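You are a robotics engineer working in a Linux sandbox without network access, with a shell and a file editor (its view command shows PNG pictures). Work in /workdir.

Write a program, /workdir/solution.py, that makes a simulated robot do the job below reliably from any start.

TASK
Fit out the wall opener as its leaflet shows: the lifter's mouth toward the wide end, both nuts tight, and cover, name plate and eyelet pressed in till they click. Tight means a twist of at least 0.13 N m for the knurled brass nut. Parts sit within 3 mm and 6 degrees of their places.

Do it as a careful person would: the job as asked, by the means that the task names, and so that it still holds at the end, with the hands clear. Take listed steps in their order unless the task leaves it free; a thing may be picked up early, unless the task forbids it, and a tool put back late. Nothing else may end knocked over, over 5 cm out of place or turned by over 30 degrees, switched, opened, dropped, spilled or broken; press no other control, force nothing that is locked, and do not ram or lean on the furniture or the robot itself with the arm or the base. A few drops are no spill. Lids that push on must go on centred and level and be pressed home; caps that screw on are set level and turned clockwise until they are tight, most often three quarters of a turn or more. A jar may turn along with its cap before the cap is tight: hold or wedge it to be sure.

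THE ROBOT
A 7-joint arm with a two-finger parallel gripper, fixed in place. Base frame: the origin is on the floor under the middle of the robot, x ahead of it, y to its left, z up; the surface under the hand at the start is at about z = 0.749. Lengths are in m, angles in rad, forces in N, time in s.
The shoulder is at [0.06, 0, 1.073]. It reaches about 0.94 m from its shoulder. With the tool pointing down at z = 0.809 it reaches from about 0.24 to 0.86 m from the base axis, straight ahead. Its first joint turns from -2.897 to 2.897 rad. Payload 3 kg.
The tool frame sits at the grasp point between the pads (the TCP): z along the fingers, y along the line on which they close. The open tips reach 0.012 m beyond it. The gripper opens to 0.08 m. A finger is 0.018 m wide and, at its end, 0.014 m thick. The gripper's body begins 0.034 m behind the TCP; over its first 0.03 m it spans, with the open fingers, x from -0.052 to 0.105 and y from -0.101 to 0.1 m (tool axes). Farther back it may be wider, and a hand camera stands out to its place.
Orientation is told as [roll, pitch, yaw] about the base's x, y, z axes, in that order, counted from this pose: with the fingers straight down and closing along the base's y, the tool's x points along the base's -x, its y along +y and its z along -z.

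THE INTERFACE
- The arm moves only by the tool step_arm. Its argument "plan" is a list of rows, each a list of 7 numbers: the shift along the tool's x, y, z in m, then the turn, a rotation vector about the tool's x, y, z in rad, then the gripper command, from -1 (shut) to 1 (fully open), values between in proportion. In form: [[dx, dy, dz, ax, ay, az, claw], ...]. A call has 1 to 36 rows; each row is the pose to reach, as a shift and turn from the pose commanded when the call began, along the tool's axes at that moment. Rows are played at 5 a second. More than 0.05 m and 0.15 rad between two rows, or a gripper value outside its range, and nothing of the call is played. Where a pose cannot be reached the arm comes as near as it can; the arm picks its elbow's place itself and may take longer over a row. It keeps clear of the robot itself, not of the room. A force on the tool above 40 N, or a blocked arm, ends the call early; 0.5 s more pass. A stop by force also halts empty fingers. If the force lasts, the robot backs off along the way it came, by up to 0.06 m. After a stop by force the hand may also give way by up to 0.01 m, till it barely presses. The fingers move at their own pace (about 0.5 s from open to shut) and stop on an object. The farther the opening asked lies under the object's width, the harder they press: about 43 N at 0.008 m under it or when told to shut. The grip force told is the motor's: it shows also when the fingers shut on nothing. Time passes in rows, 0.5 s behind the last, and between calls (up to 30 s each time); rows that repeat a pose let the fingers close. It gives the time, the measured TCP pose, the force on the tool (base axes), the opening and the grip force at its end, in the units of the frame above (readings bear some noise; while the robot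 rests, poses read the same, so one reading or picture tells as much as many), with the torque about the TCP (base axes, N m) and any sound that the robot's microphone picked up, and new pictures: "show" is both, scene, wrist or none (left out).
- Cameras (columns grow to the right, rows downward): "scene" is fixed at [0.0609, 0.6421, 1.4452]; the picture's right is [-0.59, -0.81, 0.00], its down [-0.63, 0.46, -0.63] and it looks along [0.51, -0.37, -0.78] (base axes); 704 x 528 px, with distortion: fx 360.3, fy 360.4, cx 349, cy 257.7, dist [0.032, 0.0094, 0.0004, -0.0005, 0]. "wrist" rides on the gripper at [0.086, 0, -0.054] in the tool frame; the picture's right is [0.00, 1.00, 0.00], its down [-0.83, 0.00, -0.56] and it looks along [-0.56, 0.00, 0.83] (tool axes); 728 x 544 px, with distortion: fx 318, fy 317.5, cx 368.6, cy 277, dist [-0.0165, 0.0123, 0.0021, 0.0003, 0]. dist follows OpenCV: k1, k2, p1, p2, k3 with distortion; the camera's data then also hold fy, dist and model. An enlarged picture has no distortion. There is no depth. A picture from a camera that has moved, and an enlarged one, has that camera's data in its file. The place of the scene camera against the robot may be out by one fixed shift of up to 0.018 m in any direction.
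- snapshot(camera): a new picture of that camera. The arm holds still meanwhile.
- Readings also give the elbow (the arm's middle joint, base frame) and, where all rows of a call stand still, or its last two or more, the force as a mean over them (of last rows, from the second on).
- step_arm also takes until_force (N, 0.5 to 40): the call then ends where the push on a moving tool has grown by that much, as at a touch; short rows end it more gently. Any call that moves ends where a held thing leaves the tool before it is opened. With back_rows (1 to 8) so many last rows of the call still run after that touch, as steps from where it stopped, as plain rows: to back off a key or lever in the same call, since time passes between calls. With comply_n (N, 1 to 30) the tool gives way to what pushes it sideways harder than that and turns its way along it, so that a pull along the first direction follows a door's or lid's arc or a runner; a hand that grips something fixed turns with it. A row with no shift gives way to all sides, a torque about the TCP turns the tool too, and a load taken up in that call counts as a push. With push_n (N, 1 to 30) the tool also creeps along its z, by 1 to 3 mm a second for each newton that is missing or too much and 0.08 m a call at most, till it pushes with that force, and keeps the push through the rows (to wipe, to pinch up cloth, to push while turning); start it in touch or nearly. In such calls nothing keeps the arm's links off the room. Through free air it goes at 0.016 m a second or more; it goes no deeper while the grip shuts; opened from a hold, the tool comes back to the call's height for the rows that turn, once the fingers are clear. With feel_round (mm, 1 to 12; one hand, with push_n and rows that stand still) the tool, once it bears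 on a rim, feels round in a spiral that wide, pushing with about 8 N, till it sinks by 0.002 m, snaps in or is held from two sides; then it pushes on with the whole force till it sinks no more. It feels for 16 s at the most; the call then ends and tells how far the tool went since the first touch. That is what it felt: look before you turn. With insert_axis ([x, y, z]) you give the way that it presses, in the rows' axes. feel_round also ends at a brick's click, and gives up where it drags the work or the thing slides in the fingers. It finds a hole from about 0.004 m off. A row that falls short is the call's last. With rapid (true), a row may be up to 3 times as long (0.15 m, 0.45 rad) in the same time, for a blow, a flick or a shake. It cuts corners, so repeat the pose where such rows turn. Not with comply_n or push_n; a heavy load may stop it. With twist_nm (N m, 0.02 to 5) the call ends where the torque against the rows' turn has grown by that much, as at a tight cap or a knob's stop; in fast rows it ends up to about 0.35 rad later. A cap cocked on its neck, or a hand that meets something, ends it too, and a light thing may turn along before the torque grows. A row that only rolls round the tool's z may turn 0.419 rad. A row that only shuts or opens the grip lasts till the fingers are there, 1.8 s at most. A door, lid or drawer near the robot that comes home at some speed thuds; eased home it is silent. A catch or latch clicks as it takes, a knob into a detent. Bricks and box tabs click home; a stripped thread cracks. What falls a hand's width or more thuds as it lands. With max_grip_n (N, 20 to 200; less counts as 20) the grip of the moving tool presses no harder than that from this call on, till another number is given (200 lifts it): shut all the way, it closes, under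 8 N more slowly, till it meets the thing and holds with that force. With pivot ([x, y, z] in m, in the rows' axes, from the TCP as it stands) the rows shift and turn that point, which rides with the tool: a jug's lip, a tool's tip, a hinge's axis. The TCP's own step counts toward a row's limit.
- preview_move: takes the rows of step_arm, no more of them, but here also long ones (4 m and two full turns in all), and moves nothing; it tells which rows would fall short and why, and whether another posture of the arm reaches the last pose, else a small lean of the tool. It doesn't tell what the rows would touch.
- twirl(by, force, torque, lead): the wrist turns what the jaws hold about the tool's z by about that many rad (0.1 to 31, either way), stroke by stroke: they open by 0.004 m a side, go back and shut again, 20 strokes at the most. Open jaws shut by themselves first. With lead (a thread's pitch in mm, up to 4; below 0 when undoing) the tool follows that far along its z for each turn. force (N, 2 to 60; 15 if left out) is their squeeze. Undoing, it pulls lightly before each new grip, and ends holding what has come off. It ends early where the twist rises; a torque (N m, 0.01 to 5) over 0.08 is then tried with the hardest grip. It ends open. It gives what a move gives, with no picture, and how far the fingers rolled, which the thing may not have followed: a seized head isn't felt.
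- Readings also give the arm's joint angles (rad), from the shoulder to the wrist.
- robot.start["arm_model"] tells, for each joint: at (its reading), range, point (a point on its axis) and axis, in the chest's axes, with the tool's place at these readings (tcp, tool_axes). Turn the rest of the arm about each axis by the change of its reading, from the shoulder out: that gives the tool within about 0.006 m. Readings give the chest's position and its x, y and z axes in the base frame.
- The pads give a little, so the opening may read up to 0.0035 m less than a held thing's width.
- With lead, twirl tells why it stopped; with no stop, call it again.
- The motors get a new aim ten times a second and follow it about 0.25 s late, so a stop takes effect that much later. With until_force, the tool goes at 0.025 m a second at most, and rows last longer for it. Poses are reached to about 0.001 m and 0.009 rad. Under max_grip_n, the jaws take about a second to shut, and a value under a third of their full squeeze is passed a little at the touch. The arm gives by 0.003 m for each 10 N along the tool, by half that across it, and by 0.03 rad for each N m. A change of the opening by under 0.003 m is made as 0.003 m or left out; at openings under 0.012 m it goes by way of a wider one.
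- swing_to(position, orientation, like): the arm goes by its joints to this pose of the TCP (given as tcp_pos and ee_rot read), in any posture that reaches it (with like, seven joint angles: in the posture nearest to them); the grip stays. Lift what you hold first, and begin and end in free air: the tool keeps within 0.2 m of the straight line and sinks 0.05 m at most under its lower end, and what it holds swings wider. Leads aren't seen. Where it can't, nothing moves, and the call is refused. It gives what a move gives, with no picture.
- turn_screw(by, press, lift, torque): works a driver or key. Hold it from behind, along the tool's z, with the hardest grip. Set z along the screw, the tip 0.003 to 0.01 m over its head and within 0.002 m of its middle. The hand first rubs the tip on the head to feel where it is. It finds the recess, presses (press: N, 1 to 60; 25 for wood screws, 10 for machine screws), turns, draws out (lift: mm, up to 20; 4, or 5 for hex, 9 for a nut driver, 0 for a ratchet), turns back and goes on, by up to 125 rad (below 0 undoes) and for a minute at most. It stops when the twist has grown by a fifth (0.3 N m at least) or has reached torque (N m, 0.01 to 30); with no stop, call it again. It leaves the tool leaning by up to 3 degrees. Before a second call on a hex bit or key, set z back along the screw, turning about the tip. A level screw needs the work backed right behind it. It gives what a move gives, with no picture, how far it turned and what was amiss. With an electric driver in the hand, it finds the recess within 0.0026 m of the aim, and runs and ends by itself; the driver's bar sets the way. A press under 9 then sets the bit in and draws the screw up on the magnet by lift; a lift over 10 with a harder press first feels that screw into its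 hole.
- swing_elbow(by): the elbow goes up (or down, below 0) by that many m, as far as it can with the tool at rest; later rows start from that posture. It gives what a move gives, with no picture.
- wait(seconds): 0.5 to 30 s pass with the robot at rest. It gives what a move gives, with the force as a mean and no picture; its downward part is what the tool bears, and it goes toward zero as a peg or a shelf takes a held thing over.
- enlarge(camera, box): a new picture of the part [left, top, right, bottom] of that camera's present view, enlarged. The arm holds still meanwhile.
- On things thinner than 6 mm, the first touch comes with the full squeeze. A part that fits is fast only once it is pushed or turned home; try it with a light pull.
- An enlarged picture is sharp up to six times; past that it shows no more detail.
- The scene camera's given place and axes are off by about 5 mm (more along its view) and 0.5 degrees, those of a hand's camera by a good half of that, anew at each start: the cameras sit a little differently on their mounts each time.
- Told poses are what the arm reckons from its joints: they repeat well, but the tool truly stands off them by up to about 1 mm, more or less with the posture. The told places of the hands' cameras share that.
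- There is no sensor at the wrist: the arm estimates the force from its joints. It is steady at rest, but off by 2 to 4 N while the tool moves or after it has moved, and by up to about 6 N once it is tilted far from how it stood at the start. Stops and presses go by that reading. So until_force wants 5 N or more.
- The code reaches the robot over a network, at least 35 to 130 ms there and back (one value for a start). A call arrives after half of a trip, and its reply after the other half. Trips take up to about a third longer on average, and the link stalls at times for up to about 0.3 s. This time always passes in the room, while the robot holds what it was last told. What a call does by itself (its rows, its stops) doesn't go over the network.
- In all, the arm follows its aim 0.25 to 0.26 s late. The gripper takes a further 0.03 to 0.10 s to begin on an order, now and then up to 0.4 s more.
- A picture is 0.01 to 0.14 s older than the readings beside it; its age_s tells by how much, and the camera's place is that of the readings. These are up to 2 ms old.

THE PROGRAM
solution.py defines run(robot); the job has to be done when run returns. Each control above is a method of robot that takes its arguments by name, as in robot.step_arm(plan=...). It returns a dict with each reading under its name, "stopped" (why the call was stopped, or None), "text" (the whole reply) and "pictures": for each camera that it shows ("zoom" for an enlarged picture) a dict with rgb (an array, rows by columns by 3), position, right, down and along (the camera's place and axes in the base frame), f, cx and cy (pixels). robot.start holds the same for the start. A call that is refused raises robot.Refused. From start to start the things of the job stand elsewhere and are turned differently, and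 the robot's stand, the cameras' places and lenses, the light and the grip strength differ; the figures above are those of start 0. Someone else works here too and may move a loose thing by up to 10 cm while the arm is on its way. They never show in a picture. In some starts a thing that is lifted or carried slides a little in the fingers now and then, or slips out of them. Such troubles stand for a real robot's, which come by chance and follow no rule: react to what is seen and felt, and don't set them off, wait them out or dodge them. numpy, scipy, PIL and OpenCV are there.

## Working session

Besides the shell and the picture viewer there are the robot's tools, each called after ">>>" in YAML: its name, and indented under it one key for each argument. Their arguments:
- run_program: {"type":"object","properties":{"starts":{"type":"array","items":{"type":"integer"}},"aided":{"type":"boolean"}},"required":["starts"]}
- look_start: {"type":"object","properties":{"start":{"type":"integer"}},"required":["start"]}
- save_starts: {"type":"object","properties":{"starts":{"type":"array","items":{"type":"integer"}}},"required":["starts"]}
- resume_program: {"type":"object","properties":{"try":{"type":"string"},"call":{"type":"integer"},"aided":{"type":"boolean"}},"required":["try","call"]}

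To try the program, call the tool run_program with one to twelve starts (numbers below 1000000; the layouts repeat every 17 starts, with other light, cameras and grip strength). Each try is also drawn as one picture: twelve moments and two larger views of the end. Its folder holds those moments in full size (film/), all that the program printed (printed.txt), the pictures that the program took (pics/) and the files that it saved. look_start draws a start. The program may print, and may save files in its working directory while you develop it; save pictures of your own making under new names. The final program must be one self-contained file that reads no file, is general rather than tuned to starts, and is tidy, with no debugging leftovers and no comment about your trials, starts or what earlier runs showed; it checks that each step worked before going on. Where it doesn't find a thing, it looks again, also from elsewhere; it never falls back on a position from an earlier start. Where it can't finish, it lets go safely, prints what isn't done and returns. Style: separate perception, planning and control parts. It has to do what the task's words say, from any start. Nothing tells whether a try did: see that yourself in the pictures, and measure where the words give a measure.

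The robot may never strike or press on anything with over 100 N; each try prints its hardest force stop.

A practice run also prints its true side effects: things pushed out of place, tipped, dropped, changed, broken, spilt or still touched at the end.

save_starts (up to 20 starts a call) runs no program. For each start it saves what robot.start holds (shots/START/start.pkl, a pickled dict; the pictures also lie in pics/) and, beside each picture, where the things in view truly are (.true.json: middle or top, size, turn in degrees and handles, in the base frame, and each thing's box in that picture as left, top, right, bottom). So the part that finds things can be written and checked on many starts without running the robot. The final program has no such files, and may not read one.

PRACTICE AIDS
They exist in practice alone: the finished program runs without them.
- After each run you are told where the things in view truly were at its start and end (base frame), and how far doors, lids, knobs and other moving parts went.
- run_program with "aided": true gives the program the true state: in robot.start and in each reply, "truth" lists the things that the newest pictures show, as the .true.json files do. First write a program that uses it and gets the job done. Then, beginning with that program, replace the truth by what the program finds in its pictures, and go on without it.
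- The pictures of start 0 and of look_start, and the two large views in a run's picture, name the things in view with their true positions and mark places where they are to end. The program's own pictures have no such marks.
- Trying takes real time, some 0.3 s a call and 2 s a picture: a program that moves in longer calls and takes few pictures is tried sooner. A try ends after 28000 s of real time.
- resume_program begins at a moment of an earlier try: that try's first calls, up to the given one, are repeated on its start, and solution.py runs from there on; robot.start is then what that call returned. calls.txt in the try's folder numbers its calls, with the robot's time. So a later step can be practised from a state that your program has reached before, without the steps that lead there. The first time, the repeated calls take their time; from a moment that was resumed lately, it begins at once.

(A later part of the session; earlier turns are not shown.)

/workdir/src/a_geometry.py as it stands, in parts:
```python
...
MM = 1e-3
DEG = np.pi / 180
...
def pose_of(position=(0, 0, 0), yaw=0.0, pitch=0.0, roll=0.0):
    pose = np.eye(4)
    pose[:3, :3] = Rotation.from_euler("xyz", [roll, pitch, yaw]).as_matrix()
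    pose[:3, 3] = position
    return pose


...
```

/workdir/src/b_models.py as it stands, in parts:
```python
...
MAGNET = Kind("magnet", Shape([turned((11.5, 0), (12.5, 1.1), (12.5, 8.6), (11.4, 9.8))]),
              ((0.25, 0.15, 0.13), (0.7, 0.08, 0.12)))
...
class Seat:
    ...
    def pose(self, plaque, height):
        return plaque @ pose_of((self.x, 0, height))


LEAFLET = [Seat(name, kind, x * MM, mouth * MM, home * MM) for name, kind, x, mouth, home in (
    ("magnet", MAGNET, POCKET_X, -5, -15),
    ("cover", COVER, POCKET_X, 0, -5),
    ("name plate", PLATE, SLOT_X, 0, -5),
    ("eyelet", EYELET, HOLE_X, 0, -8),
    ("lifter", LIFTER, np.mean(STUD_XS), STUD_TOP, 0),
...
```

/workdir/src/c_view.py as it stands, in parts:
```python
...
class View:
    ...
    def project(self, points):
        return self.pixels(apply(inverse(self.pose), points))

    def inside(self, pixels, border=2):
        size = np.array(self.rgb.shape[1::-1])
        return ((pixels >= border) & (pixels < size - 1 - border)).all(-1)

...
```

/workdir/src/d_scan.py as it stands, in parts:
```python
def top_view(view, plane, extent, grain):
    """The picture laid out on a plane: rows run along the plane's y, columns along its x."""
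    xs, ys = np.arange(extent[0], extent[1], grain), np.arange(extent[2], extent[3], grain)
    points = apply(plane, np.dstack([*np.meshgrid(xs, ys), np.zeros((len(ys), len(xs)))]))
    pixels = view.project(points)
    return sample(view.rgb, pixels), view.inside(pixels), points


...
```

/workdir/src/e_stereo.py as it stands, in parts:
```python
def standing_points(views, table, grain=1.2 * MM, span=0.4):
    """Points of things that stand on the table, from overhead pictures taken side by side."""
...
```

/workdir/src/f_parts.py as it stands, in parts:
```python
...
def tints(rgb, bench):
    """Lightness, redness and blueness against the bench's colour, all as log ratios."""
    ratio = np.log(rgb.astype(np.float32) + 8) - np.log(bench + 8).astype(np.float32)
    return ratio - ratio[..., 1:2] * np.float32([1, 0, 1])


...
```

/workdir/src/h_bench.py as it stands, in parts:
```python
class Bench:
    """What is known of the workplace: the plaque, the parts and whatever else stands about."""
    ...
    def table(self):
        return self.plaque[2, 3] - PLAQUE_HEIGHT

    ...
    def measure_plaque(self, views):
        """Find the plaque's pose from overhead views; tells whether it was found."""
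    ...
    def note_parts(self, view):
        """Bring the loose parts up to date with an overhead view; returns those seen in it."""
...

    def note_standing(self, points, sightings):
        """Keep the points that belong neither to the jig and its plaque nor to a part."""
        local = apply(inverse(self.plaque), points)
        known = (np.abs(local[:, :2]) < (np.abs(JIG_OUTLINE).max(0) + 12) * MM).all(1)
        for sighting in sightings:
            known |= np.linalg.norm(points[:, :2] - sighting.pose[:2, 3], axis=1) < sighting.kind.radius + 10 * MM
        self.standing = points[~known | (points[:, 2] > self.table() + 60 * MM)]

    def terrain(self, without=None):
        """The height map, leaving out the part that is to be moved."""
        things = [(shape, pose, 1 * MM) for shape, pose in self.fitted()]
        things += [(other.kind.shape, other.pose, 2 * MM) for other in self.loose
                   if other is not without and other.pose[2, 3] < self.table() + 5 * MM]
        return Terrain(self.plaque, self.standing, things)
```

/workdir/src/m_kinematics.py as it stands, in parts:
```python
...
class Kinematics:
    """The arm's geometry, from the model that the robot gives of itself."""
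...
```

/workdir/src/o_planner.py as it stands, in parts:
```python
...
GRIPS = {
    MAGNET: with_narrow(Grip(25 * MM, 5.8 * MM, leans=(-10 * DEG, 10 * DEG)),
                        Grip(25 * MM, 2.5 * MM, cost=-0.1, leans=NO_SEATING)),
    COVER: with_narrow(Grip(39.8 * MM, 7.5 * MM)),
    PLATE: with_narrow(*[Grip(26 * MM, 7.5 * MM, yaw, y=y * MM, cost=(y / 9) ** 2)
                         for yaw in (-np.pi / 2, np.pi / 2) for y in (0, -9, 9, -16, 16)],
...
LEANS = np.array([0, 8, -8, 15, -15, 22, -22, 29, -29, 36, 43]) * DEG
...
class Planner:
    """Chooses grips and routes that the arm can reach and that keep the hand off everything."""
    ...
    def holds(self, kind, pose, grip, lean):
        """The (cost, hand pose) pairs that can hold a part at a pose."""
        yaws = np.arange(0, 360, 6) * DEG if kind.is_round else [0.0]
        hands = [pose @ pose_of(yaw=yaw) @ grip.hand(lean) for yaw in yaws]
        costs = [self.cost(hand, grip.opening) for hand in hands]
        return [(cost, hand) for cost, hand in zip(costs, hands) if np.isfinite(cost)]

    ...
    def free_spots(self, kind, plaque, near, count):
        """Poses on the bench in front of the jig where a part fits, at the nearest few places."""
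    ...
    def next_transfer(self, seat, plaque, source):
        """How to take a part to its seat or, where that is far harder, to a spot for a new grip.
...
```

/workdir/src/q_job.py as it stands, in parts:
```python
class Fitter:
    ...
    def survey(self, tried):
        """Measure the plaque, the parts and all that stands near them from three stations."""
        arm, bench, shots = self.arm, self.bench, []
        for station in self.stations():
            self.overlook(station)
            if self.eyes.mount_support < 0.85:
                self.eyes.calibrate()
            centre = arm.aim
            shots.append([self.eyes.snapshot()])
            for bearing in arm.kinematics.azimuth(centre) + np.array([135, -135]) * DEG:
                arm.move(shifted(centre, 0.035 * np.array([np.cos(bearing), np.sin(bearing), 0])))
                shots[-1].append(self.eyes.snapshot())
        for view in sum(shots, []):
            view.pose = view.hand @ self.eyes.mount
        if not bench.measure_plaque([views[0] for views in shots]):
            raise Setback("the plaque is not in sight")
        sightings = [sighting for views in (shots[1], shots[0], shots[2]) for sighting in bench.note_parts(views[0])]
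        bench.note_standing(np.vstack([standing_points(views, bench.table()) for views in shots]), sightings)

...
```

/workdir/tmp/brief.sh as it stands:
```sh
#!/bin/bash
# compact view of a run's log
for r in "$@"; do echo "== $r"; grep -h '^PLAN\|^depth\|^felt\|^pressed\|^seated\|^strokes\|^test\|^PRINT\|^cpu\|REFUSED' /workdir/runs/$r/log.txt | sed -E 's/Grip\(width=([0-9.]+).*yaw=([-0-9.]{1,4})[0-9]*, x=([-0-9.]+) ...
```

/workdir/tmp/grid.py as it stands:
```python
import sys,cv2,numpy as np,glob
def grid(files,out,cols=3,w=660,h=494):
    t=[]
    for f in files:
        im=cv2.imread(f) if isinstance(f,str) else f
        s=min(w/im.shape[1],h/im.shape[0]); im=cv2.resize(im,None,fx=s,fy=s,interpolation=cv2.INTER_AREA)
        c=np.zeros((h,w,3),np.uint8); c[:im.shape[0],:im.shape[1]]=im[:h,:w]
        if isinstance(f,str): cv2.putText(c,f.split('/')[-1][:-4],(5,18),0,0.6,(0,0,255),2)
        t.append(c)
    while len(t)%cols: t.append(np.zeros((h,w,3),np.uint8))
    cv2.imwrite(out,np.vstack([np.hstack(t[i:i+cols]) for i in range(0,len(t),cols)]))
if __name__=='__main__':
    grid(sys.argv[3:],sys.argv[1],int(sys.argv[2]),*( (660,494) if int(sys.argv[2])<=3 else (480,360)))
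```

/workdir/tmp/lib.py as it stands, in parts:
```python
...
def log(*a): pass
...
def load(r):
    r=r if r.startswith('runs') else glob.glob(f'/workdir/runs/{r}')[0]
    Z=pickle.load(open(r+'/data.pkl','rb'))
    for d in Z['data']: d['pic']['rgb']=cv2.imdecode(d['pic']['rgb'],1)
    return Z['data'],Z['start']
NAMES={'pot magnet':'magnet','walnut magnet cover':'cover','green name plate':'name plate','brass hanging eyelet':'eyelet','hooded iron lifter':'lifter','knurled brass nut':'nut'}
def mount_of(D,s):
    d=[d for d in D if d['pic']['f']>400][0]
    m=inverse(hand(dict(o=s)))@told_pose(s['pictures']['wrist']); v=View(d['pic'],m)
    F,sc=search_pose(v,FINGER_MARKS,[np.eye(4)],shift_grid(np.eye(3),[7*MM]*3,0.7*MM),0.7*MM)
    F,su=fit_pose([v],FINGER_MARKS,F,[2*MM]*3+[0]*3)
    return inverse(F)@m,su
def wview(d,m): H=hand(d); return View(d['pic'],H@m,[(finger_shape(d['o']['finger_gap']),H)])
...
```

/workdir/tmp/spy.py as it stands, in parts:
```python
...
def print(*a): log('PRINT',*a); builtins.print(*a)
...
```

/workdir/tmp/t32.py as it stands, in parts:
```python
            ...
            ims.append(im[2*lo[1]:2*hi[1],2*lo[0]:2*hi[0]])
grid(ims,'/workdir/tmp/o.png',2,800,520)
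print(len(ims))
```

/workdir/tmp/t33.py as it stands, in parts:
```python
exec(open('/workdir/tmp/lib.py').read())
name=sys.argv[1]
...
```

```bash
cd /workdir && sed -i "s/^\(for r in.*\)| awk '.*{print}' |/\1|/" tmp/brief.sh && tmp/brief.sh 022_start3 022_start42 022_start45 022_start49 022_start50 022_start12 | sed 's/test //g'
```

```text
== 022_start3

PLAN magnet True w0.025 yaw0.0 x0.0 y0.0 p0.011 3.2 lean -8;depth -5.3 0;seated [-0.1 -0.1 0.4 3. -13.4 -0. ] 0.84 0.83 1.0;
PLAN cover True w0.039799999999999995 yaw0.0 x0.0 y0.0 p0.011 0.0 lean 0;depth -5.0 1;seated [-0. 0. -0.1 2.7 -10. -0. ] 0.92 0.96 0.82;
PLAN name plate True w0.06 yaw3.14 x0.003 y0.0 p0.011 1.1 lean 0;depth -4.6 0;pressed 18 784.1 1;seated [-0.2 -0.2 0.1 0.4 -3.4 -3.1] 0.82 0.72 1.0;
PLAN eyelet True w0.024 yaw0.0 x0.0 y0.0 p0.011 1.3 lean -15;depth -0.3 0;felt True -6.3 0;pressed 18 784.4 1;seated [0.1 -0.1 0.4 0.7 -2. -0. ] 0.85 0.94 1.0;
PLAN lifter True w0.04 yaw3.14 x0.002 y0.0 p0.011 0.8 lean -8;depth 0.9 0;seated [-0.8 0.7 0.2 0.8 -3.7 0.2] 0.61 0.74 0.88;
PLAN first nut True w0.0206 yaw0.0 x0.0 y0.0 p0.011 0.2 lean 0;depth 13.0 0;felt True 12.3 0;seated [0.2 0.1 6.2 -9.6 8.3 -0. ] 0.7 0.53 1.0;seated [0.5 -0. 7.1 -2.8 12.7 0. ] 0.78 0.89 1.0;1;2;3;seated [-0.1 -0.1 0.4 0.8 -0.3 0. ] 0.72 0.64 1.0;
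PLAN second nut True w0.0206 yaw0.0 x0.0 y0.0 p0.011 0.7 lean 0;depth 12.0 0;felt True 11.6 0;seated [0.1 -0.2 6.7 -7.7 -7. 0. ] 0.76 0.85 1.0;seated [-0.2 0. 5.8 15.2 -11.6 -0. ] 0.75 0.83 1.0;1;0;0;1;2;3;seated [0.1 0. 0.6 -6.5 -0.5 -0. ] 0.78 0.94 1.0;PRINT The wall opener is fitted out.;cpu 57.597443309;
== 022_start42

PLAN magnet True w0.025 yaw0.0 x0.0 y0.0 p0.011 0.0 lean 0;depth -5.9 0;seated [0.2 -0.3 0.5 4.2 20. -0. ] 0.7 0.94 1.0;
PLAN cover True w0.039799999999999995 yaw0.0 x0.0 y0.0 p0.011 0.7 lean -8;depth -5.0 1;seated [-0. -0.2 -0.1 -5.5 10. -0. ] 0.92 0.98 1.0;
PLAN name plate True w0.026000000000000002 yaw-1.5 x0.0 y-0.009000000000000001 p0.011 5.6 lean 29;depth -1.0 0;felt True -3.5 0;pressed 18 786.1 1;seated [-0.4 0.6 1.8 13.8 -12.5 3.2] 0.64 0.84 1.0;
PLAN eyelet True w0.024 yaw0.0 x0.0 y0.0 p0.011 6.1 lean 36;depth -6.3 0;pressed 18 787.5 0;pressed 32 785.8 1;seated [-0.3 0.2 0. -4.3 -8.3 0. ] 0.81 0.92 1.0;
PLAN lifter True w0.04 yaw3.14 x0.002 y0.0 p0.011 3.3 lean -15;depth 0.4 0;seated [-0.9 0. 0.4 -4.6 4.6 5.3] 0.63 0.66 0.89;
PLAN first nut True w0.0206 yaw0.0 x0.0 y0.0 p0.011 5.6 lean -15;depth 13.5 0;felt True 12.3 0;seated [0.3 -0.1 6.6 4.2 2.9 0. ] 0.78 0.86 1.0;seated [0.4 0.2 6.7 -9.3 8.1 -0. ] 0.73 0.93 1.0;1;2;3;seated [0. -0.1 0.5 -0.9 -9.3 -0. ] 0.74 0.74 1.0;
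PLAN second nut True w0.0206 yaw0.0 x0.0 y0.0 p0.011 7.1 lean 29;depth 12.1 0;felt True 12.0 0;seated [-0.4 0. 6.4 0.8 -7.7 0. ] 0.6 0.85 1.0;seated [0.2 0.1 6.5 0.7 2.9 0. ] 0.7 0.83 1.0;1;2;3;seated [0.2 -0.1 0.7 6.4 4.8 -0. ] 0.7 0.84 1.0;PRINT The wall opener is fitted out.;cpu 81.133816003;
== 022_start45

PLAN magnet True w0.025 yaw0.0 x0.0 y0.0 p0.011 1.0 lean 0;depth -5.7 0;seated [-0. 0.1 2.1 -7.1 -7.5 -0. ] 0.75 0.45 1.0;
PLAN cover True w0.039799999999999995 yaw0.0 x0.0 y0.0 p0.011 0.0 lean 0;depth -5.1 1;seated [0.1 -0. 0. 4.4 -2.9 0. ] 0.93 0.95 0.82;
PLAN name plate True w0.06 yaw3.14 x0.003 y0.0 p0.011 1.3 lean 0;depth -1.5 0;felt True -5.6 0;pressed 18 785.6 1;seated [-0.2 -0. 0.1 0.4 -1.1 -0.1] 0.85 0.65 1.0;
PLAN eyelet True w0.024 yaw0.0 x0.0 y0.0 p0.011 2.4 lean 29;depth -7.0 0;pressed 18 787.5 1;seated [-0.2 -0. -0.4 -2.6 -9.9 -0. ] 0.81 0.99 1.0;
PLAN lifter True w0.04 yaw3.14 x0.002 y0.0 p0.011 0.3 lean 0;
PLAN lifter True w0.04 yaw3.14 x0.002 y0.0 p0.011 0.4 lean 0;depth -0.2 0;seated [-0.3 0.4 -0.4 1.4 3.5 -1.1] 0.71 0.74 0.92;
PLAN first nut True w0.0206 yaw0.0 x0.0 y0.0 p0.011 0.1 lean 0;depth 12.3 0;felt False 11.5 0;depth 13.9 0;felt True 12.4 0;seated [0.2 -0.1 6.5 2.7 -27.6 0. ] 0.75 0.95 1.0;seated [0.4 0.2 7. -9.8 11.5 -0. ] 0.78 0.97 1.0;1;2;3;seated [-0.1 -0.2 0.6 0.4 -5.9 -0. ] 0.72 0.67 1.0;
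PLAN second nut True w0.0206 yaw0.0 x0.0 y0.0 p0.011 1.7 lean 0;depth 12.3 0;felt True 12.5 0;seated [-0. -0.1 6.4 0.7 -0.9 0. ] 0.75 0.85 1.0;seated [-0.1 0. 5.8 8. -15. -0. ] 0.74 0.78 1.0;1;2;3;seated [-0.1 -0.1 0.5 -5.7 2.2 -0. ] 0.78 0.9 1.0;PRINT The wall opener is fitted out.;cpu 50.341971536;
== 022_start49

PLAN magnet True w0.025 yaw0.0 x0.0 y0.0 p0.011 0.7 lean -8;depth -6.1 0;seated [-0. -0.2 0.4 7.4 -0.3 0. ] 0.9 0.97 1.0;
PLAN cover True w0.039799999999999995 yaw0.0 x0.0 y0.0 p0.011 0.7 lean -8;depth -2.1 0;felt True -5.5 1;seated [-0. -0. -0.3 -6.7 1.5 0. ] 0.93 0.98 1.0;
PLAN name plate True w0.026000000000000002 yaw1.57 x0.0 y0.0 p0.011 2.6 lean -15;PRINT Setback: the name plate is no longer where it was.;seated [-0.1 0.1 3.3 3.4 -1.4 -4.1] 0.04 0.04 0.02;
PLAN name plate True w0.026000000000000002 yaw1.57 x0.0 y0.0 p0.011 2.6 lean -15;depth -3.7 0;pressed 18 786.1 0;pressed 32 783.1 1;seated [0. 0.2 0.2 -5.4 -5.6 -1.2] 0.76 0.59 0.95;
PLAN eyelet True w0.024 yaw0.0 x0.0 y0.0 p0.011 0.0 lean 0;depth -6.6 0;pressed 18 783.1 1;seated [0.2 0.1 0.2 3.2 -1.2 0. ] 0.83 0.94 1.0;
PLAN lifter True w0.04 yaw0 x0.002 y0.0 p0.011 0.5 lean 0;depth -0.2 0;seated [0.5 0.5 -0.6 -4.5 -6.7 0.9] 0.62 0.77 1.0;
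PLAN first nut True w0.0206 yaw0.0 x0.0 y0.0 p0.011 0.3 lean 0;depth 11.5 0;felt True 11.2 0;seated [-0. 0.2 6.6 2.8 6.5 -0. ] 0.72 0.95 1.0;seated [-0.2 0. 7. 1.9 0.5 -0. ] 0.77 0.99 1.0;1;2;3;seated [-0.2 -0.2 0.2 8.1 -33.3 0. ] 0.7 0.71 1.0;
PLAN second nut True w0.0206 yaw0.0 x0.0 y0.0 p0.011 0.3 lean 0;depth 12.4 0;felt True 12.2 0;seated [0. -0.1 6.3 16.7 -8.6 0. ] 0.81 0.79 1.0;seated [0.1 0.2 7. 1.3 3.5 0. ] 0.73 0.94 1.0;0;1;0;0;1;2;3;seated [0.1 -0.1 0.5 6. -8.6 0. ] 0.83 0.88 1.0;PRINT The wall opener is fitted out.;cpu 69.88528333400001;
== 022_start50

PLAN magnet True w0.025 yaw0.0 x0.0 y0.0 p0.011 0.0 lean 0;depth -6.2 0;seated [0.1 0.2 0.2 -14.1 13.4 0. ] 0.82 1.0 1.0;
PLAN cover True w0.039799999999999995 yaw0.0 x0.0 y0.0 p0.011 0.0 lean 0;depth -4.8 1;seated [0.2 0.1 0.1 0.4 -11.2 -0. ] 0.93 0.96 1.0;
PLAN name plate True w0.06 yaw3.14 x0.003 y0.0 p0.011 1.3 lean 0;PRINT Setback: the name plate is no longer where it was.;seated [0.1 -0.1 -3. 1.5 9.4 0.4] 0.05 0.11 0.03;
PLAN name plate True w0.026000000000000002 yaw-1.5 x0.0 y0.0 p0.011 1.5 lean 0;depth -1.4 0;felt True -4.2 0;pressed 18 783.3 1;seated [-0.5 0.4 1. 13.6 -13.4 -1.2] 0.52 0.8 1.0;
PLAN eyelet True w0.024 yaw0.0 x0.0 y0.0 p0.011 1.4 lean 15;depth -6.5 0;pressed 18 784.9 1;seated [-0.3 0.1 0.5 2.9 -8.7 0. ] 0.81 0.92 1.0;
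PLAN lifter True w0.04 yaw3.14 x0.002 y0.0 p0.011 1.7 lean 8;depth 12.8 0;felt False -0.5 0;seated [-2.1 0.1 0. -1.9 -12.9 8.6] 0.54 0.79 0.78;
PLAN first nut False w0.0206 yaw0.0 x0.0 y0.0 p0.011 3.5 lean 29;
PLAN first nut True w0.0206 yaw0.0 x0.0 y0.0 p0.011 0.4 lean 0;depth 12.4 0;felt True 12.1 0;seated [0. -0.1 6.9 -11.8 -9.1 -0. ] 0.74 0.88 1.0;seated [0.1 0.2 6.9 3.8 -10.7 0. ] 0.71 0.88 1.0;1;2;0;1;2;3;seated [0. -0.1 1. -6.8 -22.9 0. ] 0.71 0.78 1.0;
PLAN second nut True w0.0206 yaw0.0 x0.0 y0.0 p0.011 0.7 lean 0;depth 12.3 0;felt True 11.6 0;seated [0.1 -0.1 6.5 -4.2 -4.4 0. ] 0.73 0.88 1.0;seated [-0.2 0. 5.8 13. -12. -0. ] 0.73 0.89 1.0;1;2;3;seated [0. -0.1 0.7 -9.2 0.1 0. ] 0.77 0.92 1.0;PRINT The wall opener is fitted out.;cpu 61.957776206999995;
== 022_start12

PLAN magnet True w0.025 yaw0.0 x0.0 y0.0 p0.011 0.0 lean 0;depth -6.8 0;seated [0.3 -0.1 0.5 13.7 14. -0. ] 0.88 0.92 1.0;
PLAN cover True w0.039799999999999995 yaw0.0 x0.0 y0.0 p0.011 0.0 lean 0;depth -5.2 1;seated [0.1 -0.2 0.1 2.1 1.6 -0. ] 0.93 0.98 1.0;
PLAN name plate True w0.026000000000000002 yaw1.57 x0.0 y0.0 p0.011 2.4 lean -15;depth -3.6 0;pressed 18 787.4 0;pressed 32 786.1 1;seated [-0.2 -0.7 0.4 -0.8 -5.5 1.4] 0.67 0.59 1.0;
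PLAN eyelet True w0.024 yaw0.0 x0.0 y0.0 p0.011 0.0 lean 0;PRINT Setback: the eyelet slipped out of the fingers.;seated [0. -0.1 6.8 4.4 1.2 0. ] 0.05 0.15 0.93;PRINT Setback: the eyelet cannot be reached.;seated [0.2 0.1 7.5 -1.1 14.3 -0. ] 0.04 0.14 0.94;PRINT Setback: the eyelet cannot be reached.;seated [-0.1 -0.1 6.8 10.9 -2.9 -0. ] 0.04 0.14 0.97;PRINT Setback: the eyelet cannot be reached.;seated [0. -0. 6.5 -2.6 0.5 0. ] 0.04 0.12 0.97;PRINT Setback: the eyelet cannot be reached.;seated [0.1 0. 6.4 0.2 3.4 -0. ] 0.04 0.1 0.96;
PLAN eyelet True w0.024 yaw0.0 x0.0 y0.0 p0.011 0.0 lean 0;depth 0.6 0;felt True -5.5 0;pressed 18 781.9 0;pressed 32 781.7 0;seated [0.2 -0.1 2.2 3.1 3.5 -0. ] 0.8 0.94 1.0;pressed 18 790.6 0;pressed 32 789.4 1;seated [0. -0.3 0.9 7.1 1.3 0. ] 0.81 0.92 1.0;
PLAN lifter True w0.04 yaw0 x0.002 y0.0 p0.011 0.3 lean 0;PRINT Setback: the lifter slipped out of the fingers.;seated [-0.3 -0.3 6.5 2.3 7.4 3.2] 0.07 0.12 0.14;
PLAN lifter True w0.04 yaw0 x0.002 y0.0 p0.011 0.3 lean 0;depth 0.0 0;seated [0.4 0.7 -0.2 -1.7 -4.5 -1.4] 0.5 0.81 1.0;
PLAN first nut True w0.0206 yaw0.0 x0.0 y0.0 p0.011 0.3 lean 0;PRINT Setback: the nut slipped out of the fingers.;seated [-0.4 -0.2 10.5 25.8 -18. -0. ] 0.04 0.17 0.52;
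PLAN first nut True w0.0206 yaw0.0 x0.0 y0.0 p0.011 0.1 lean 0;depth 12.5 0;felt True 11.5 0;seated [-0.2 0.1 6.5 6.6 -1.1 0. ] 0.7 0.83 1.0;seated [-0.1 0.2 6.9 -9. -4.3 0. ] 0.76 0.92 1.0;1;2;3;seated [-0.1 -0. 0.7 1.1 -23.5 -0. ] 0.74 0.65 1.0;
PLAN second nut True w0.0206 yaw0.0 x0.0 y0.0 p0.011 0.3 lean 0;depth 9.4 0;seated [-0.1 -0.1 0.1 15. -13.8 0. ] 0.09 0.25 0.54;PRINT Setback: the second nut is not in its seat.;seated [0. -0.1 -1.2 1.8 0.1 -0. ] -0.03 0.14 1.0;PRINT Setback: no nut is in sight.;seated [-0.2 -0.2 -1.6 7. -13.2 -0. ] -0.02 0.2 1.0;PRINT Setback: no nut is in sight.;seated [-0.2 -0.2 -1.7 10.9 -15.5 -0. ] 0.01 0.22 1.0;PRINT Setback: no nut is in sight.;seated [0.1 -0. -2. -6.2 9.9 0. ] -0.01 0.23 1.0;PRINT Setback: no nut is in sight.;seated [0. -0.1 -1.7 0.7 11.9 0. ] -0.0 0.19 1.0;PRINT Setback: no nut is in sight.;seated [-0.2 -0.1 -0.5 -3.1 -16.6 -0. ] -0.0 0.25 1.0;PRINT Setback: no nut is in sight.;PRINT Not done: second nut.;cpu 101.437080462;
```

```bash
cd /workdir && free -m; cat /sys/fs/cgroup/memory.max /sys/fs/cgroup/memory.peak /sys/fs/cgroup/memory.events 2>/dev/null; dmesg 2>/dev/null | tail -5 | cut -c1-250; ls -la runs/022_start38 | head; cat runs/022_start38/printed.txt | head
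cat > tmp/t34.py <<'EOF'
exec(open('/workdir/tmp/lib.py').read())
import resource,time
D,s=load('022_start3'); m,su=mount_of(D,s)
V=[wview(d,m) for d in D[1:10]]
print(resource.getrusage(resource.RUSAGE_SELF).ru_maxrss/1e3)
t=time.time(); p=standing_points(V[:3],0.74); print(len(p),time.time()-t,resource.getrusage(resource.RUSAGE_SELF).ru_maxrss/1e3)
ims=[]
def add(r,idx):
    D,s=load(r)
    for i in idx: 
        im=D[i]['pic']['rgb'][...,::-1].copy(); cv2.putText(im,f'{r} {i}',(5,20),0,.7,(0,0,255),2); ims.append(im)
D,s=load('022_start43'); i=[i for i,d in enumerate(D) if 'seated' in d.get('kept',{})]; add('022_start43',[i[0],i[-1]])
D,s=load('022_start35'); add('022_start35',[10])
D,s=load('022_start12'); i=[i for i,d in enumerate(D) if d.get('kept',{}).get('seated',{}).get('seat')=='second nut']; add('022_start12',[i[0]-1,i[0]])
i=[i for i,d in enumerate(D) if d.get('kept',{}).get('seated',{}).get('seat')=='eyelet']; add('022_start12',[i[0]+1])
grid(ims,'/workdir/tmp/o.png',3,620,470)
EOF
python tmp/t34.py
```

```text
               total        used        free      shared  buff/cache   available
Mem:            3984         353        3293          13         561        3630
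Swap:              0           0           0
total 1132
drwxr-xr-x  4 agent agent    4096 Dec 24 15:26 .
drwxr-xr-x 49 agent agent    4096 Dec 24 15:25 ..
-rw-r--r--  1 agent agent     344 Jan  1  1970 calls.txt
drwxr-xr-x  2 agent agent    4096 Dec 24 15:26 film
-rw-r--r--  1 agent agent 1043667 Jan  1  1970 film.png
-rw-r--r--  1 agent agent    2279 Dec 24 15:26 log.txt
drwxr-xr-x  2 agent agent    4096 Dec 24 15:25 pics
-rw-r--r--  1 agent agent       0 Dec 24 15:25 printed.txt
-rw-r--r--  1 agent agent   87862 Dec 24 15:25 solution.py
213.048
47430 3.337216854095459 1014.184
```

View /workdir/tmp/o.png

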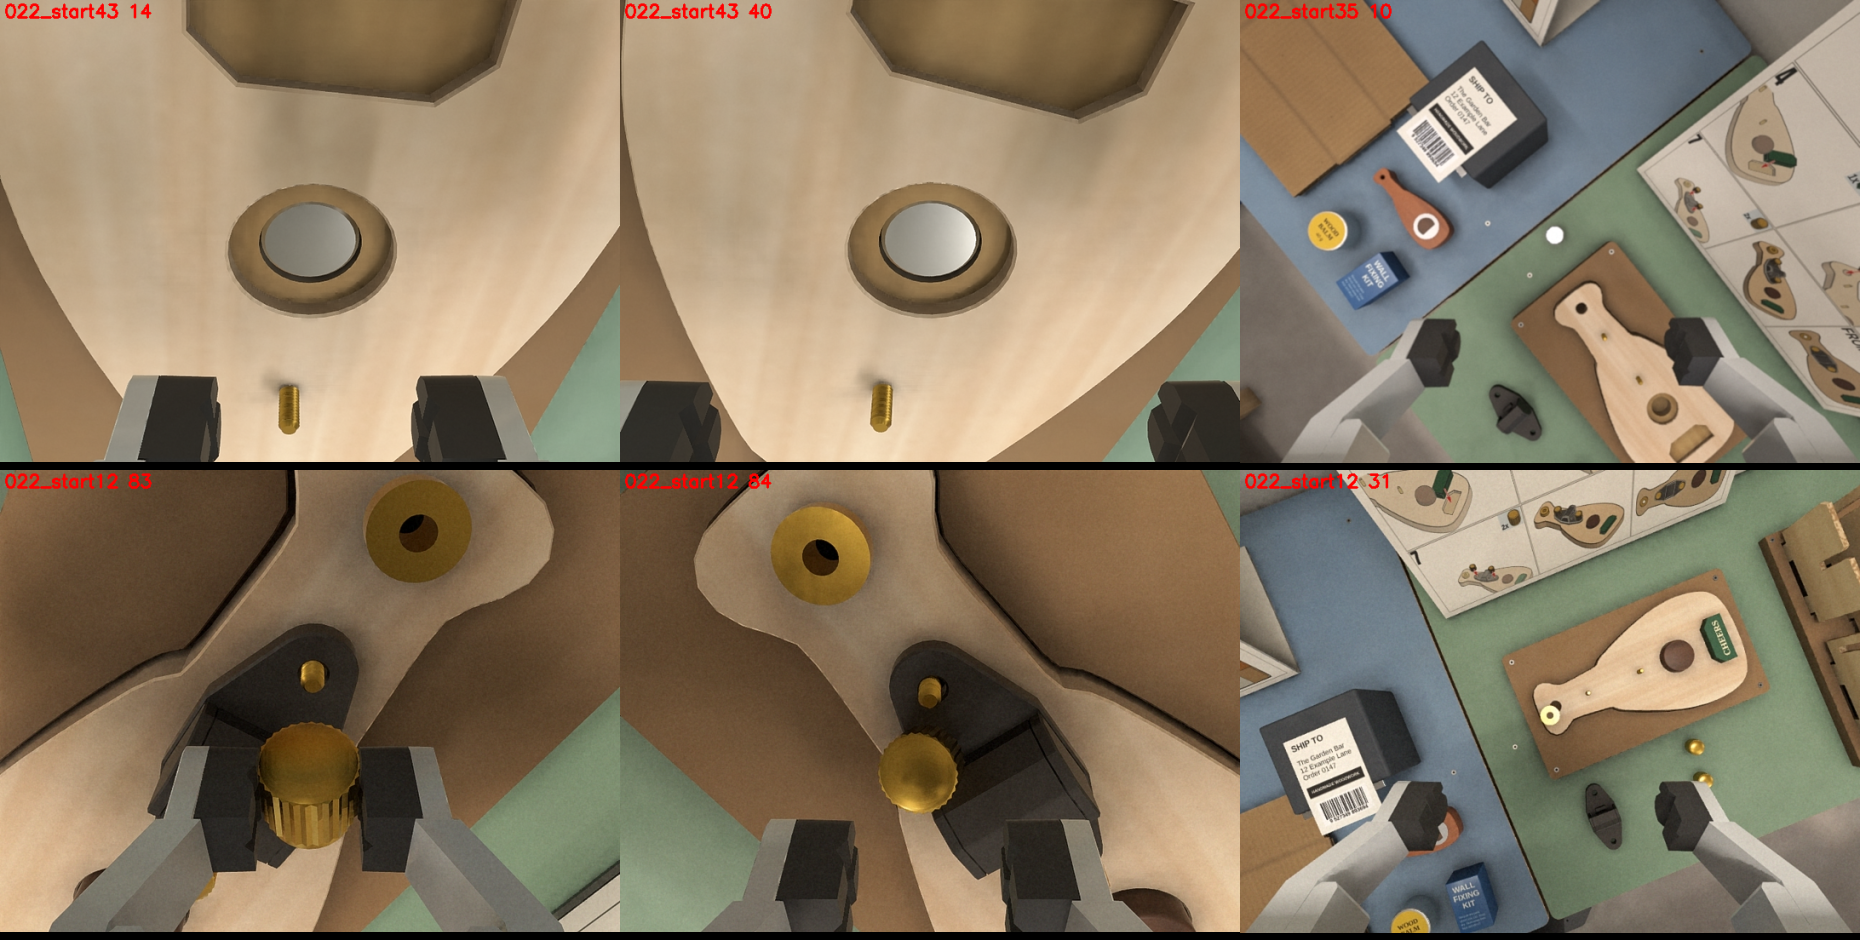

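```bash
cd /workdir && n=$(grep -n "PLAN second nut" runs/022_start12/log.txt | cut -d: -f1); sed -n "$((n+1)),$((n+26))p" runs/022_start12/log.txt | cut -c1-200; n=$(grep -n "eyelet slipped" runs/022_start12/log.txt | cut -d: -f1); sed -n "$((n-8)),\$p" runs/022_start12/log.txt | grep -v '^   #' | head -32 | cut -c1-230; python - <<'EOF'
exec(open('/workdir/tmp/lib.py').read())
D,s=load('022_start12'); last=None
for i,d in enumerate(D):
    t=[(t['name'][-6:],t['centre'],t['tilt']) for t in d['truth'] or [] if t['name'] in NAMES and (t['tilt']>2)]
    if t and t!=last: print(i,d['n'],t); last=t
EOF
```

```text
   #382 swing 0  792.2 [0.4495, 0.5928, 0.9396] [  0.2   0.2 113.9] F [1.5 0.4 0.1] Tz -0.02 0.0799 0.1 [ 1.   0.6  0.   1.5 -0.   1.  -1. ]  
   #383 step_ 4  793.6 [0.449, 0.5928, 0.8287] [0.00e+00 1.00e-01 1.14e+02] F [ 1.9 -0.3  0.4] Tz 0.06 0.0799 0.0   
   #384 step_ 2 {'max_grip_n': 200} 794.9 [0.4493, 0.5929, 0.8291] [0.00e+00 1.00e-01 1.14e+02] F [ 2.  -0.4  0.4] Tz 0.04 0.0313 0.0   
   #385 enlarge wrist [270, 228, 463, 372] pic 80
confirm [('eyelet', [0.4486, 0.59, 0.7691], np.float64(-0.0), 0.37, 1.0), ('nut', [0.4486, 0.5925, 0.7691], np.float64(-0.0), 0.51, 1.0)]
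   #386 step_ 4  796.5 [0.4486, 0.5927, 0.8088] [0.00e+00 1.00e-01 1.14e+02] F [ 1.1 -0.2  1.2] Tz 0.09 0.0313 0.2   
   #387 step_ 12 {'until_force': 9} 799.4 [0.4488, 0.5928, 0.7886] [0.00e+00 1.00e-01 1.14e+02] F [ 0.9  1.  -0.5] Tz 0.06 0.0313 0.0 [ 1.   0.9  0.   1.5 -0.   0.8 -1. ]  
   #388 step_ 2 {'max_grip_n': 200} 800.6 [0.4485, 0.593, 0.7887] [-1.00e-01 -2.00e-01  1.14e+02] F [ 0.7  0.7 -0.6] Tz 0.06 0.0202 25.9   
   #389 step_ 18  805.5 [0.3683, 0.6304, 0.8149] [ 0.1 -0.2 35.8] F [ 1.2 -0.6 -0.6] Tz 0.15 0.0202 25.7 [ 1.3  0.8 -0.2  1.6  0.2  0.8  0.4]  
   #390 enlarge wrist [158, 191, 573, 501] pic 81
held firm [ 0.2 -0.4 -0.   0.   0.  -0. ] 0.33
held slid [-3.500e+00 -3.000e-01  1.000e-01 -0.000e+00 -4.767e+02  0.000e+00] 0.49
follow [-0.09  0.   -0.22  0.    0.   -2.6 ] 0.82
   #391 step_ 6  808.5 [0.3707, 0.632, 0.8125] [ 0.1 27.4 33. ] F [ 1.  -0.8 -0.2] Tz 0.07 0.0202 26.0   
   #392 enlarge wrist [161, 216, 568, 520] pic 82
held firm [-0.2  0.2 -0.   0.   0.   0. ] 0.53
held slid [-4.200e+00  2.000e-01 -3.900e+00 -0.000e+00  3.084e+02  0.000e+00] 0.8
follow [-0.02 -0.07 -0.03  0.    0.    3.56] 0.87
   #393 step_ 4  811.1 [0.3733, 0.6332, 0.8182] [-0.1  9.6 32.1] F [ 0.2 -0.7 -2. ] Tz 0.16 0.0202 26.8   
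   #394 enlarge wrist [163, 185, 568, 487] pic 83
held firm [-0.1  0.  -0.   0.   0.   0. ] 0.47
held slid [   1.     0.9    7.3    0.  -257.3   -0. ] 0.5
follow [ 0.13  0.37 -0.09  0.    0.   -1.92] 0.91
   #395 step_ 2  812.3 [0.3729, 0.6341, 0.8178] [-0.1  9.7 32.1] F [ 0.2 -0.6 -1.5] Tz 0.06 0.0202 26.4   
   #396 step_ 14 {'until_force': 7} 815.2 [0.373, 0.6343, 0.8011] [-0.1  9.7 32.1] F [ 0.3 -1.6  1. ] Tz 0.05 0.0202 26.0 [ 1.2  0.9 -0.2  1.3  0.3  1.   0.4] stopped in row 12: the force on the tool 
depth 9.4 0
confirm [('eyelet', [0.2398, 0.5654, 0.7403], np.float64(-0.0), 0.92, 1.0), ('nut', [0.2396, 0.564, 0.7403], np.float64(-0.0), 0.37, 1.0)]
PRINT Setback: the eyelet slipped out of the fingers.
follow [-0.08 -0.37 -0.29  0.    0.    1.15] 0.65
seated [ 0.  -0.1  6.8  4.4  1.2  0. ] 0.05 0.15 0.93
seen [('lifter', [0.327, 0.464, 0.74], 0.79), ('nut', [0.479, 0.507, 0.74], 0.7)]
seen [('lifter', [0.328, 0.463, 0.74], 0.84), ('eyelet', [0.304, 0.626, 0.758], 0.81), ('nut', [0.48, 0.507, 0.74], 0.72), ('nut', [0.473, 0.46, 0.74], 0.69)]
confirm [('eyelet', [0.3042, 0.6258, 0.758], np.float64(-0.0), 0.8, 1.0), ('nut', [0.3038, 0.6276, 0.758], np.float64(-0.0), 0.52, 1.0)]
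PRINT Setback: the eyelet cannot be reached.
follow [ 0.01  0.09 -0.29  0.    0.    0.87] 0.62
seated [ 0.2  0.1  7.5 -1.1 14.3 -0. ] 0.04 0.14 0.94
seen [('lifter', [0.327, 0.464, 0.74], 0.78), ('nut', [0.479, 0.507, 0.74], 0.71), ('nut', [0.47, 0.463, 0.74], 0.46)]
seen [('lifter', [0.328, 0.463, 0.74], 0.86), ('eyelet', [0.303, 0.626, 0.758], 0.78), ('nut', [0.479, 0.506, 0.74], 0.73), ('nut', [0.473, 0.459, 0.74], 0.72), ('nut', [0.284, 0.634, 0.74], 0.6)]
confirm [('eyelet', [0.3044, 0.6256, 0.7577], np.float64(-0.0), 0.76, 1.0), ('nut', [0.3041, 0.6274, 0.7577], np.float64(-0.0), 0.48, 1.0)]
PRINT Setback: the eyelet cannot be reached.
follow [-0.03 -0.29 -0.2   0.    0.   -1.77] 0.72
seated [-0.1 -0.1  6.8 10.9 -2.9 -0. ] 0.04 0.14 0.97
seen [('lifter', [0.327, 0.463, 0.739], 0.77), ('nut', [0.479, 0.506, 0.739], 0.73)]
seen [('lifter', [0.327, 0.463, 0.739], 0.85), ('nut', [0.479, 0.507, 0.739], 0.73), ('nut', [0.472, 0.46, 0.739], 0.68), ('eyelet', [0.303, 0.626, 0.757], 0.66), ('nut', [0.283, 0.635, 0.739], 0.61)]
confirm [('eyelet', [0.3034, 0.6261, 0.7575], np.float64(-0.0), 0.67, 1.0), ('nut', [0.3022, 0.6282, 0.7575], np.float64(-0.0), 0.48, 1.0)]
PRINT Setback: the eyelet cannot be reached.
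follow [ 0.02  0.4  -0.1   0.    0.   -0.54] 0.72
seated [ 0.  -0.   6.5 -2.6  0.5  0. ] 0.04 0.12 0.97
seen [('lifter', [0.327, 0.464, 0.739], 0.79), ('nut', [0.479, 0.507, 0.739], 0.75)]
seen [('lifter', [0.328, 0.463, 0.739], 0.87), ('nut', [0.473, 0.46, 0.739], 0.73), ('nut', [0.479, 0.507, 0.739], 0.73), ('eyelet', [0.303, 0.626, 0.757], 0.68), ('eyelet', [0.285, 0.632, 0.739], 0.6)]
confirm [('eyelet', [0.3019, 0.626, 0.7574], np.float64(-0.0), 0.69, 1.0), ('nut', [0.3009, 0.628, 0.7574], np.float64(-0.0), 0.5, 1.0)]
PRINT Setback: the eyelet cannot be reached.
follow [ 0.    0.12 -0.05  0.    0.   -0.42] 0.7
seated [ 0.1  0.   6.4  0.2  3.4 -0. ] 0.04 0.1 0.96
seen [('lifter', [0.327, 0.464, 0.739], 0.75), ('nut', [0.479, 0.507, 0.739], 0.71)]
seen [('nut', [0.472, 0.46, 0.739], 0.78), ('lifter', [0.326, 0.464, 0.739], 0.77), ('nut', [0.479, 0.507, 0.739], 0.76)]
seen [('lifter', [0.327, 0.463, 0.739], 0.83), ('nut', [0.472, 0.46, 0.739], 0.69), ('nut', [0.479, 0.507, 0.739], 0.69), ('nut', [0.284, 0.635, 0.739], 0.61), ('nut', [0.304, 0.628, 0.757], 0.36)]
seen [('lifter', [0.327, 0.463, 0.739], 0.8), ('eyelet', [0.313, 0.623, 0.768], 0.76), ('nut', [0.473, 0.46, 0.739], 0.65), ('nut', [0.479, 0.506, 0.739], 0.62)]
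68 237 [('ss nut', [0.448, 0.593, 0.779], 90)]
73 257 [('ss nut', [0.448, 0.591, 0.779], 90)]
75 373 [('ss nut', [0.449, 0.59, 0.779], 90)]
81 390 [('ss nut', [0.37, 0.632, 0.805], 91)]
82 392 [('ss nut', [0.369, 0.631, 0.803], 63)]
83 394 [('ss nut', [0.374, 0.634, 0.808], 81)]
84 400 [('ss nut', [0.381, 0.619, 0.787], 24)]
```

```bash
cd /workdir && cat >> tmp/lib.py <<'EOF'
def rebuild(r):
    D,s=load(r); m,su=mount_of(D,s)
    V=[wview(d,m) for d in D if d['pic']['f']<400][:9]; shots=[V[0:3],V[3:6],V[6:9]]
    b=Bench(s['pictures']['scene']); b.measure_plaque([v[0] for v in shots])
    sg=[x for vs in (shots[1],shots[0],shots[2]) for x in b.note_parts(vs[0])]
    b.note_standing(np.vstack([standing_points(vs,b.table()) for vs in shots]),sg)
    return D,s,m,b,Kinematics(s)
def show_terrain(T,out):
    h=(np.clip((T.heights-T.table)/0.08,0,1)*255).astype(np.uint8)
    im=cv2.applyColorMap(cv2.resize(h[300:2100,300:2100],None,fx=.5,fy=.5,interpolation=cv2.INTER_NEAREST),cv2.COLORMAP_TURBO)[::-1]
    if out: cv2.imwrite(out,im)
    return im
EOF
cat > tmp/t35.py <<'EOF'
exec(open('/workdir/tmp/lib.py').read())
D,s,m,b,K=rebuild('022_start35')
mg=[x for x in b.loose if x.kind is MAGNET][0]
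T=b.terrain(mg); show_terrain(T,'/workdir/tmp/o.png'); P=Planner(K,T)
print(mg.pose[:3,3],K.shoulder,[(x.kind.name,x.pose[:3,3].round(3)) for x in b.loose])
for g in GRIPS[MAGNET]:
    for lean in LEANS:
        h=P.holds(MAGNET,mg.pose,g,lean); print(round(g.tips*1e3,1),round(g.play*1e3),round(lean/DEG),len(h),round(min([c for c,_ in h],default=99),1),end=' | ')
    print()
print(len(P.free_spots(MAGNET,b.plaque,mg.pose,4)))
print(P.next_transfer(LEAFLET[0],b.plaque,mg.pose)[0].cost)
EOF
python tmp/t35.py
```

```text
[0.5601247  0.62261376 0.74037058] [ 0.0601   -0.000076  1.073   ] [('lifter', array([0.363, 0.463, 0.74 ])), ('eyelet', array([0.376, 0.341, 0.74 ])), ('name plate', array([0.313, 0.356, 0.74 ])), ('magnet', array([0.56 , 0.623, 0.74 ])), ('lifter', array([0.227, 0.408, 0.74 ])), ('cover', array([0.303, 0.205, 0.74 ])), ('nut', array([0.288, 0.267, 0.74 ])), ('nut', array([0.384, 0.215, 0.74 ])), ('nut', array([0.507, 0.298, 0.769]))]
5.8 11 0 0 99 | 5.8 11 8 0 99 | 5.8 11 -8 0 99 | 5.8 11 15 0 99 | 5.8 11 -15 0 99 | 5.8 11 22 0 99 | 5.8 11 -22 0 99 | 5.8 11 29 0 99 | 5.8 11 -29 0 99 | 5.8 11 36 0 99 | 5.8 11 43 0 99 | 
2.5 11 0 0 99 | 2.5 11 8 0 99 | 2.5 11 -8 0 99 | 2.5 11 15 0 99 | 2.5 11 -15 0 99 | 2.5 11 22 0 99 | 2.5 11 -22 0 99 | 2.5 11 29 0 99 | 2.5 11 -29 0 99 | 2.5 11 36 0 99 | 2.5 11 43 0 99 | 
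5.8 5 0 0 99 | 5.8 5 8 0 99 | 5.8 5 -8 0 99 | 5.8 5 15 0 99 | 5.8 5 -15 0 99 | 5.8 5 22 0 99 | 5.8 5 -22 0 99 | 5.8 5 29 0 99 | 5.8 5 -29 0 99 | 5.8 5 36 0 99 | 5.8 5 43 0 99 | 
2.5 5 0 0 99 | 2.5 5 8 0 99 | 2.5 5 -8 0 99 | 2.5 5 15 0 99 | 2.5 5 -15 0 99 | 2.5 5 22 0 99 | 2.5 5 -22 0 99 | 2.5 5 29 0 99 | 2.5 5 -29 0 99 | 2.5 5 36 0 99 | 2.5 5 43 0 99 | 
4
inf
```

View /workdir/tmp/o.png

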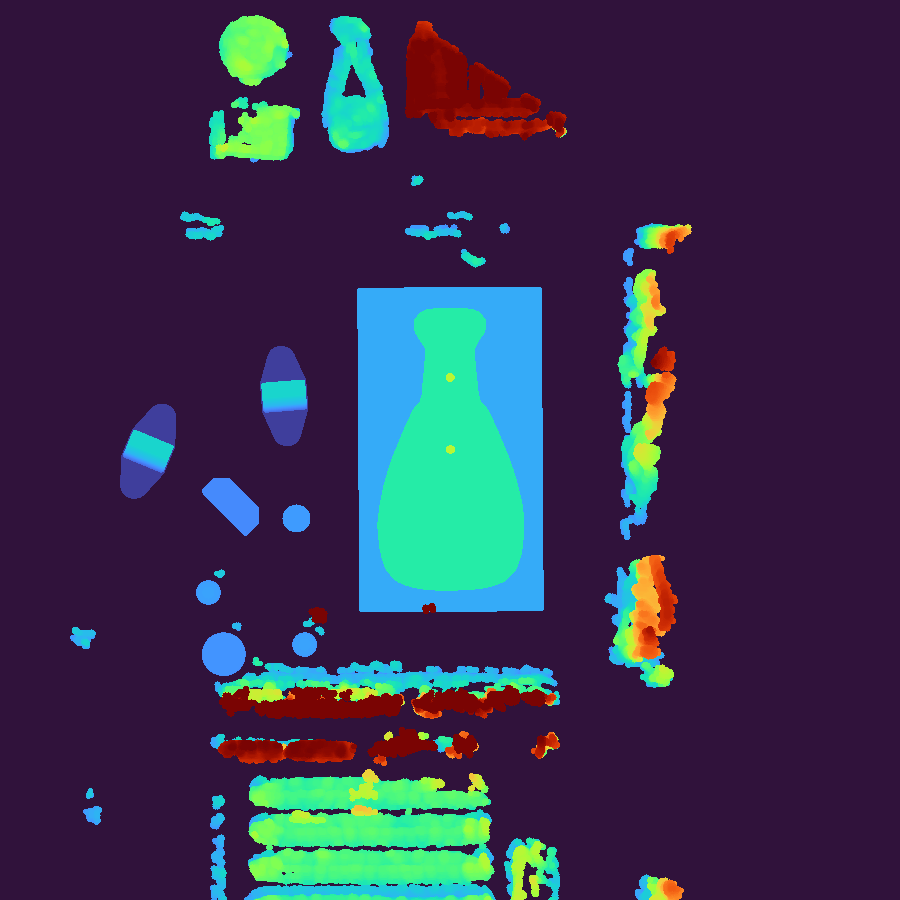

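```bash
cd /workdir && cat > src/e_stereo.py <<'EOF'


def standing_points(views, table, grain=1.2 * MM, span=0.4):
    """Points of things that stand on the table, from overhead pictures taken side by side."""
    eye = views[0].pose[:3, 3]
    plane = pose_of((*eye[:2], table))
    layers = []
    for view in views:
        image, seen, points = top_view(view, plane, (-span, span, -span, span), grain)
        blocked = view.blocked(points[::8, ::8].reshape(-1, 3)).reshape(seen[::8, ::8].shape)
        blocked = cv2.dilate(blocked.astype(np.uint8), np.ones((3, 3)))
        seen &= cv2.resize(blocked, seen.shape[::-1], interpolation=cv2.INTER_NEAREST) == 0
        levels = np.log(image.astype(np.float32) + 20)
        detail = cv2.GaussianBlur(levels, (0, 0), 0.8) - cv2.GaussianBlur(levels, (0, 0), 4)
        layers.append(np.dstack([detail, seen.astype(np.float32)]))
    contrast = np.abs(layers[0][..., :3]).sum(2)
    marked = (contrast > 0.1) & (layers[0][..., 3] > 0)
    baselines = [(view.pose[:2, 3] - eye[:2]) / grain for view in views[1:]]
    step = 1 / np.linalg.norm(baselines[0])
    parallaxes = np.arange(-0.8, 1.5, step)
    costs = np.empty((len(parallaxes), marked.sum()), np.float32)
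    for row, parallax in zip(costs, parallaxes):
        cost = 0
        for layer, baseline in zip(layers[1:], baselines):
            other = cv2.warpAffine(layer, np.c_[np.eye(2), baseline * parallax], marked.shape[::-1])
            difference = cv2.transform(cv2.absdiff(other, layers[0]), np.array([[1.0, 1, 1, 0]]))
            cost = cost + np.where(other[..., 3] > 0.99, difference, 1)
        row[:] = cv2.blur(cost, (7, 7))[marked]
    best, columns = np.clip(costs.argmin(0), 1, len(costs) - 2), np.arange(costs.shape[1])
    before, least, after = (costs[best + k, columns] for k in (-1, 0, 1))
    for k in range(-3, 4):
        costs[np.clip(best + k, 0, len(costs) - 1), columns] = np.inf
    sure = (least < 0.6 * costs.min(0)) & (least < 1.2 * cv2.blur(contrast, (7, 7))[marked])
    sure &= least <= np.minimum(before, after)
    fraction = 0.5 * (before - after) / np.maximum(np.maximum(before, after) - least, 1e-6)
    parallax, ground = (parallaxes[best] + step * fraction)[sure], points[marked][sure]
    found = ground + (eye - ground) * (parallax / (1 + parallax))[:, None]
    return found[found[:, 2] > table + 12 * MM]


def without_ghosts(points, views, bench):
    """The points, less those that are stray and those through which a view sees the bare bench."""
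    for view in views:
        bare = (np.abs(tints(view.smooth, bench)) < [0.09, 0.5, 0.09]).all(2).astype(np.uint8)
        pixels = view.project(points)
        columns, rows = np.clip(pixels.round().astype(int), 0, np.array(bare.shape[::-1]) - 1).T
        points = points[~(view.inside(pixels) & (cv2.erode(bare, np.ones((5, 5)))[rows, columns] > 0))]
    return points[cKDTree(points).query_ball_point(points, 8 * MM, return_length=True) >= 25]
EOF
python - <<'EOF'
def sub(f,a,b):
    s=open(f).read(); assert a in s,(f,a); open(f,'w').write(s.replace(a,b))
sub('/workdir/src/h_bench.py','''    def note_standing(self, points, sightings):
        """Keep the points that belong neither to the jig and its plaque nor to a part."""
''','''    def note_standing(self, shots, sightings):
        """Map what is neither the jig nor a part, from groups of overhead views side by side."""
        points = np.vstack([standing_points(views, self.table()) for views in shots])
        points = without_ghosts(points, sum(shots, []), self.colour)
''')
sub('/workdir/src/q_job.py','bench.note_standing(np.vstack([standing_points(views, bench.table()) for views in shots]), sightings)','bench.note_standing(shots, sightings)')
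sub('/workdir/tmp/lib.py','b.note_standing(np.vstack([standing_points(vs,b.table()) for vs in shots]),sg)','b.note_standing(shots,sg)')
EOF
cat > tmp/t36.py <<'EOF'
exec(open('/workdir/tmp/lib.py').read())
import resource
ims=[]
for r in sys.argv[2:]:
    D,s,m,b,K=rebuild(r); im=show_terrain(b.terrain(),None).copy(); cv2.putText(im,r,(5,30),0,1,(255,255,255),2); ims.append(im)
print(resource.getrusage(resource.RUSAGE_SELF).ru_maxrss/1e3)
grid(ims,sys.argv[1],3,600,600)
EOF
python tmp/t36.py tmp/o.png 022_start35 022_start13 022_start42 022_start43 022_start49 022_start45
```

```text
565.544
```

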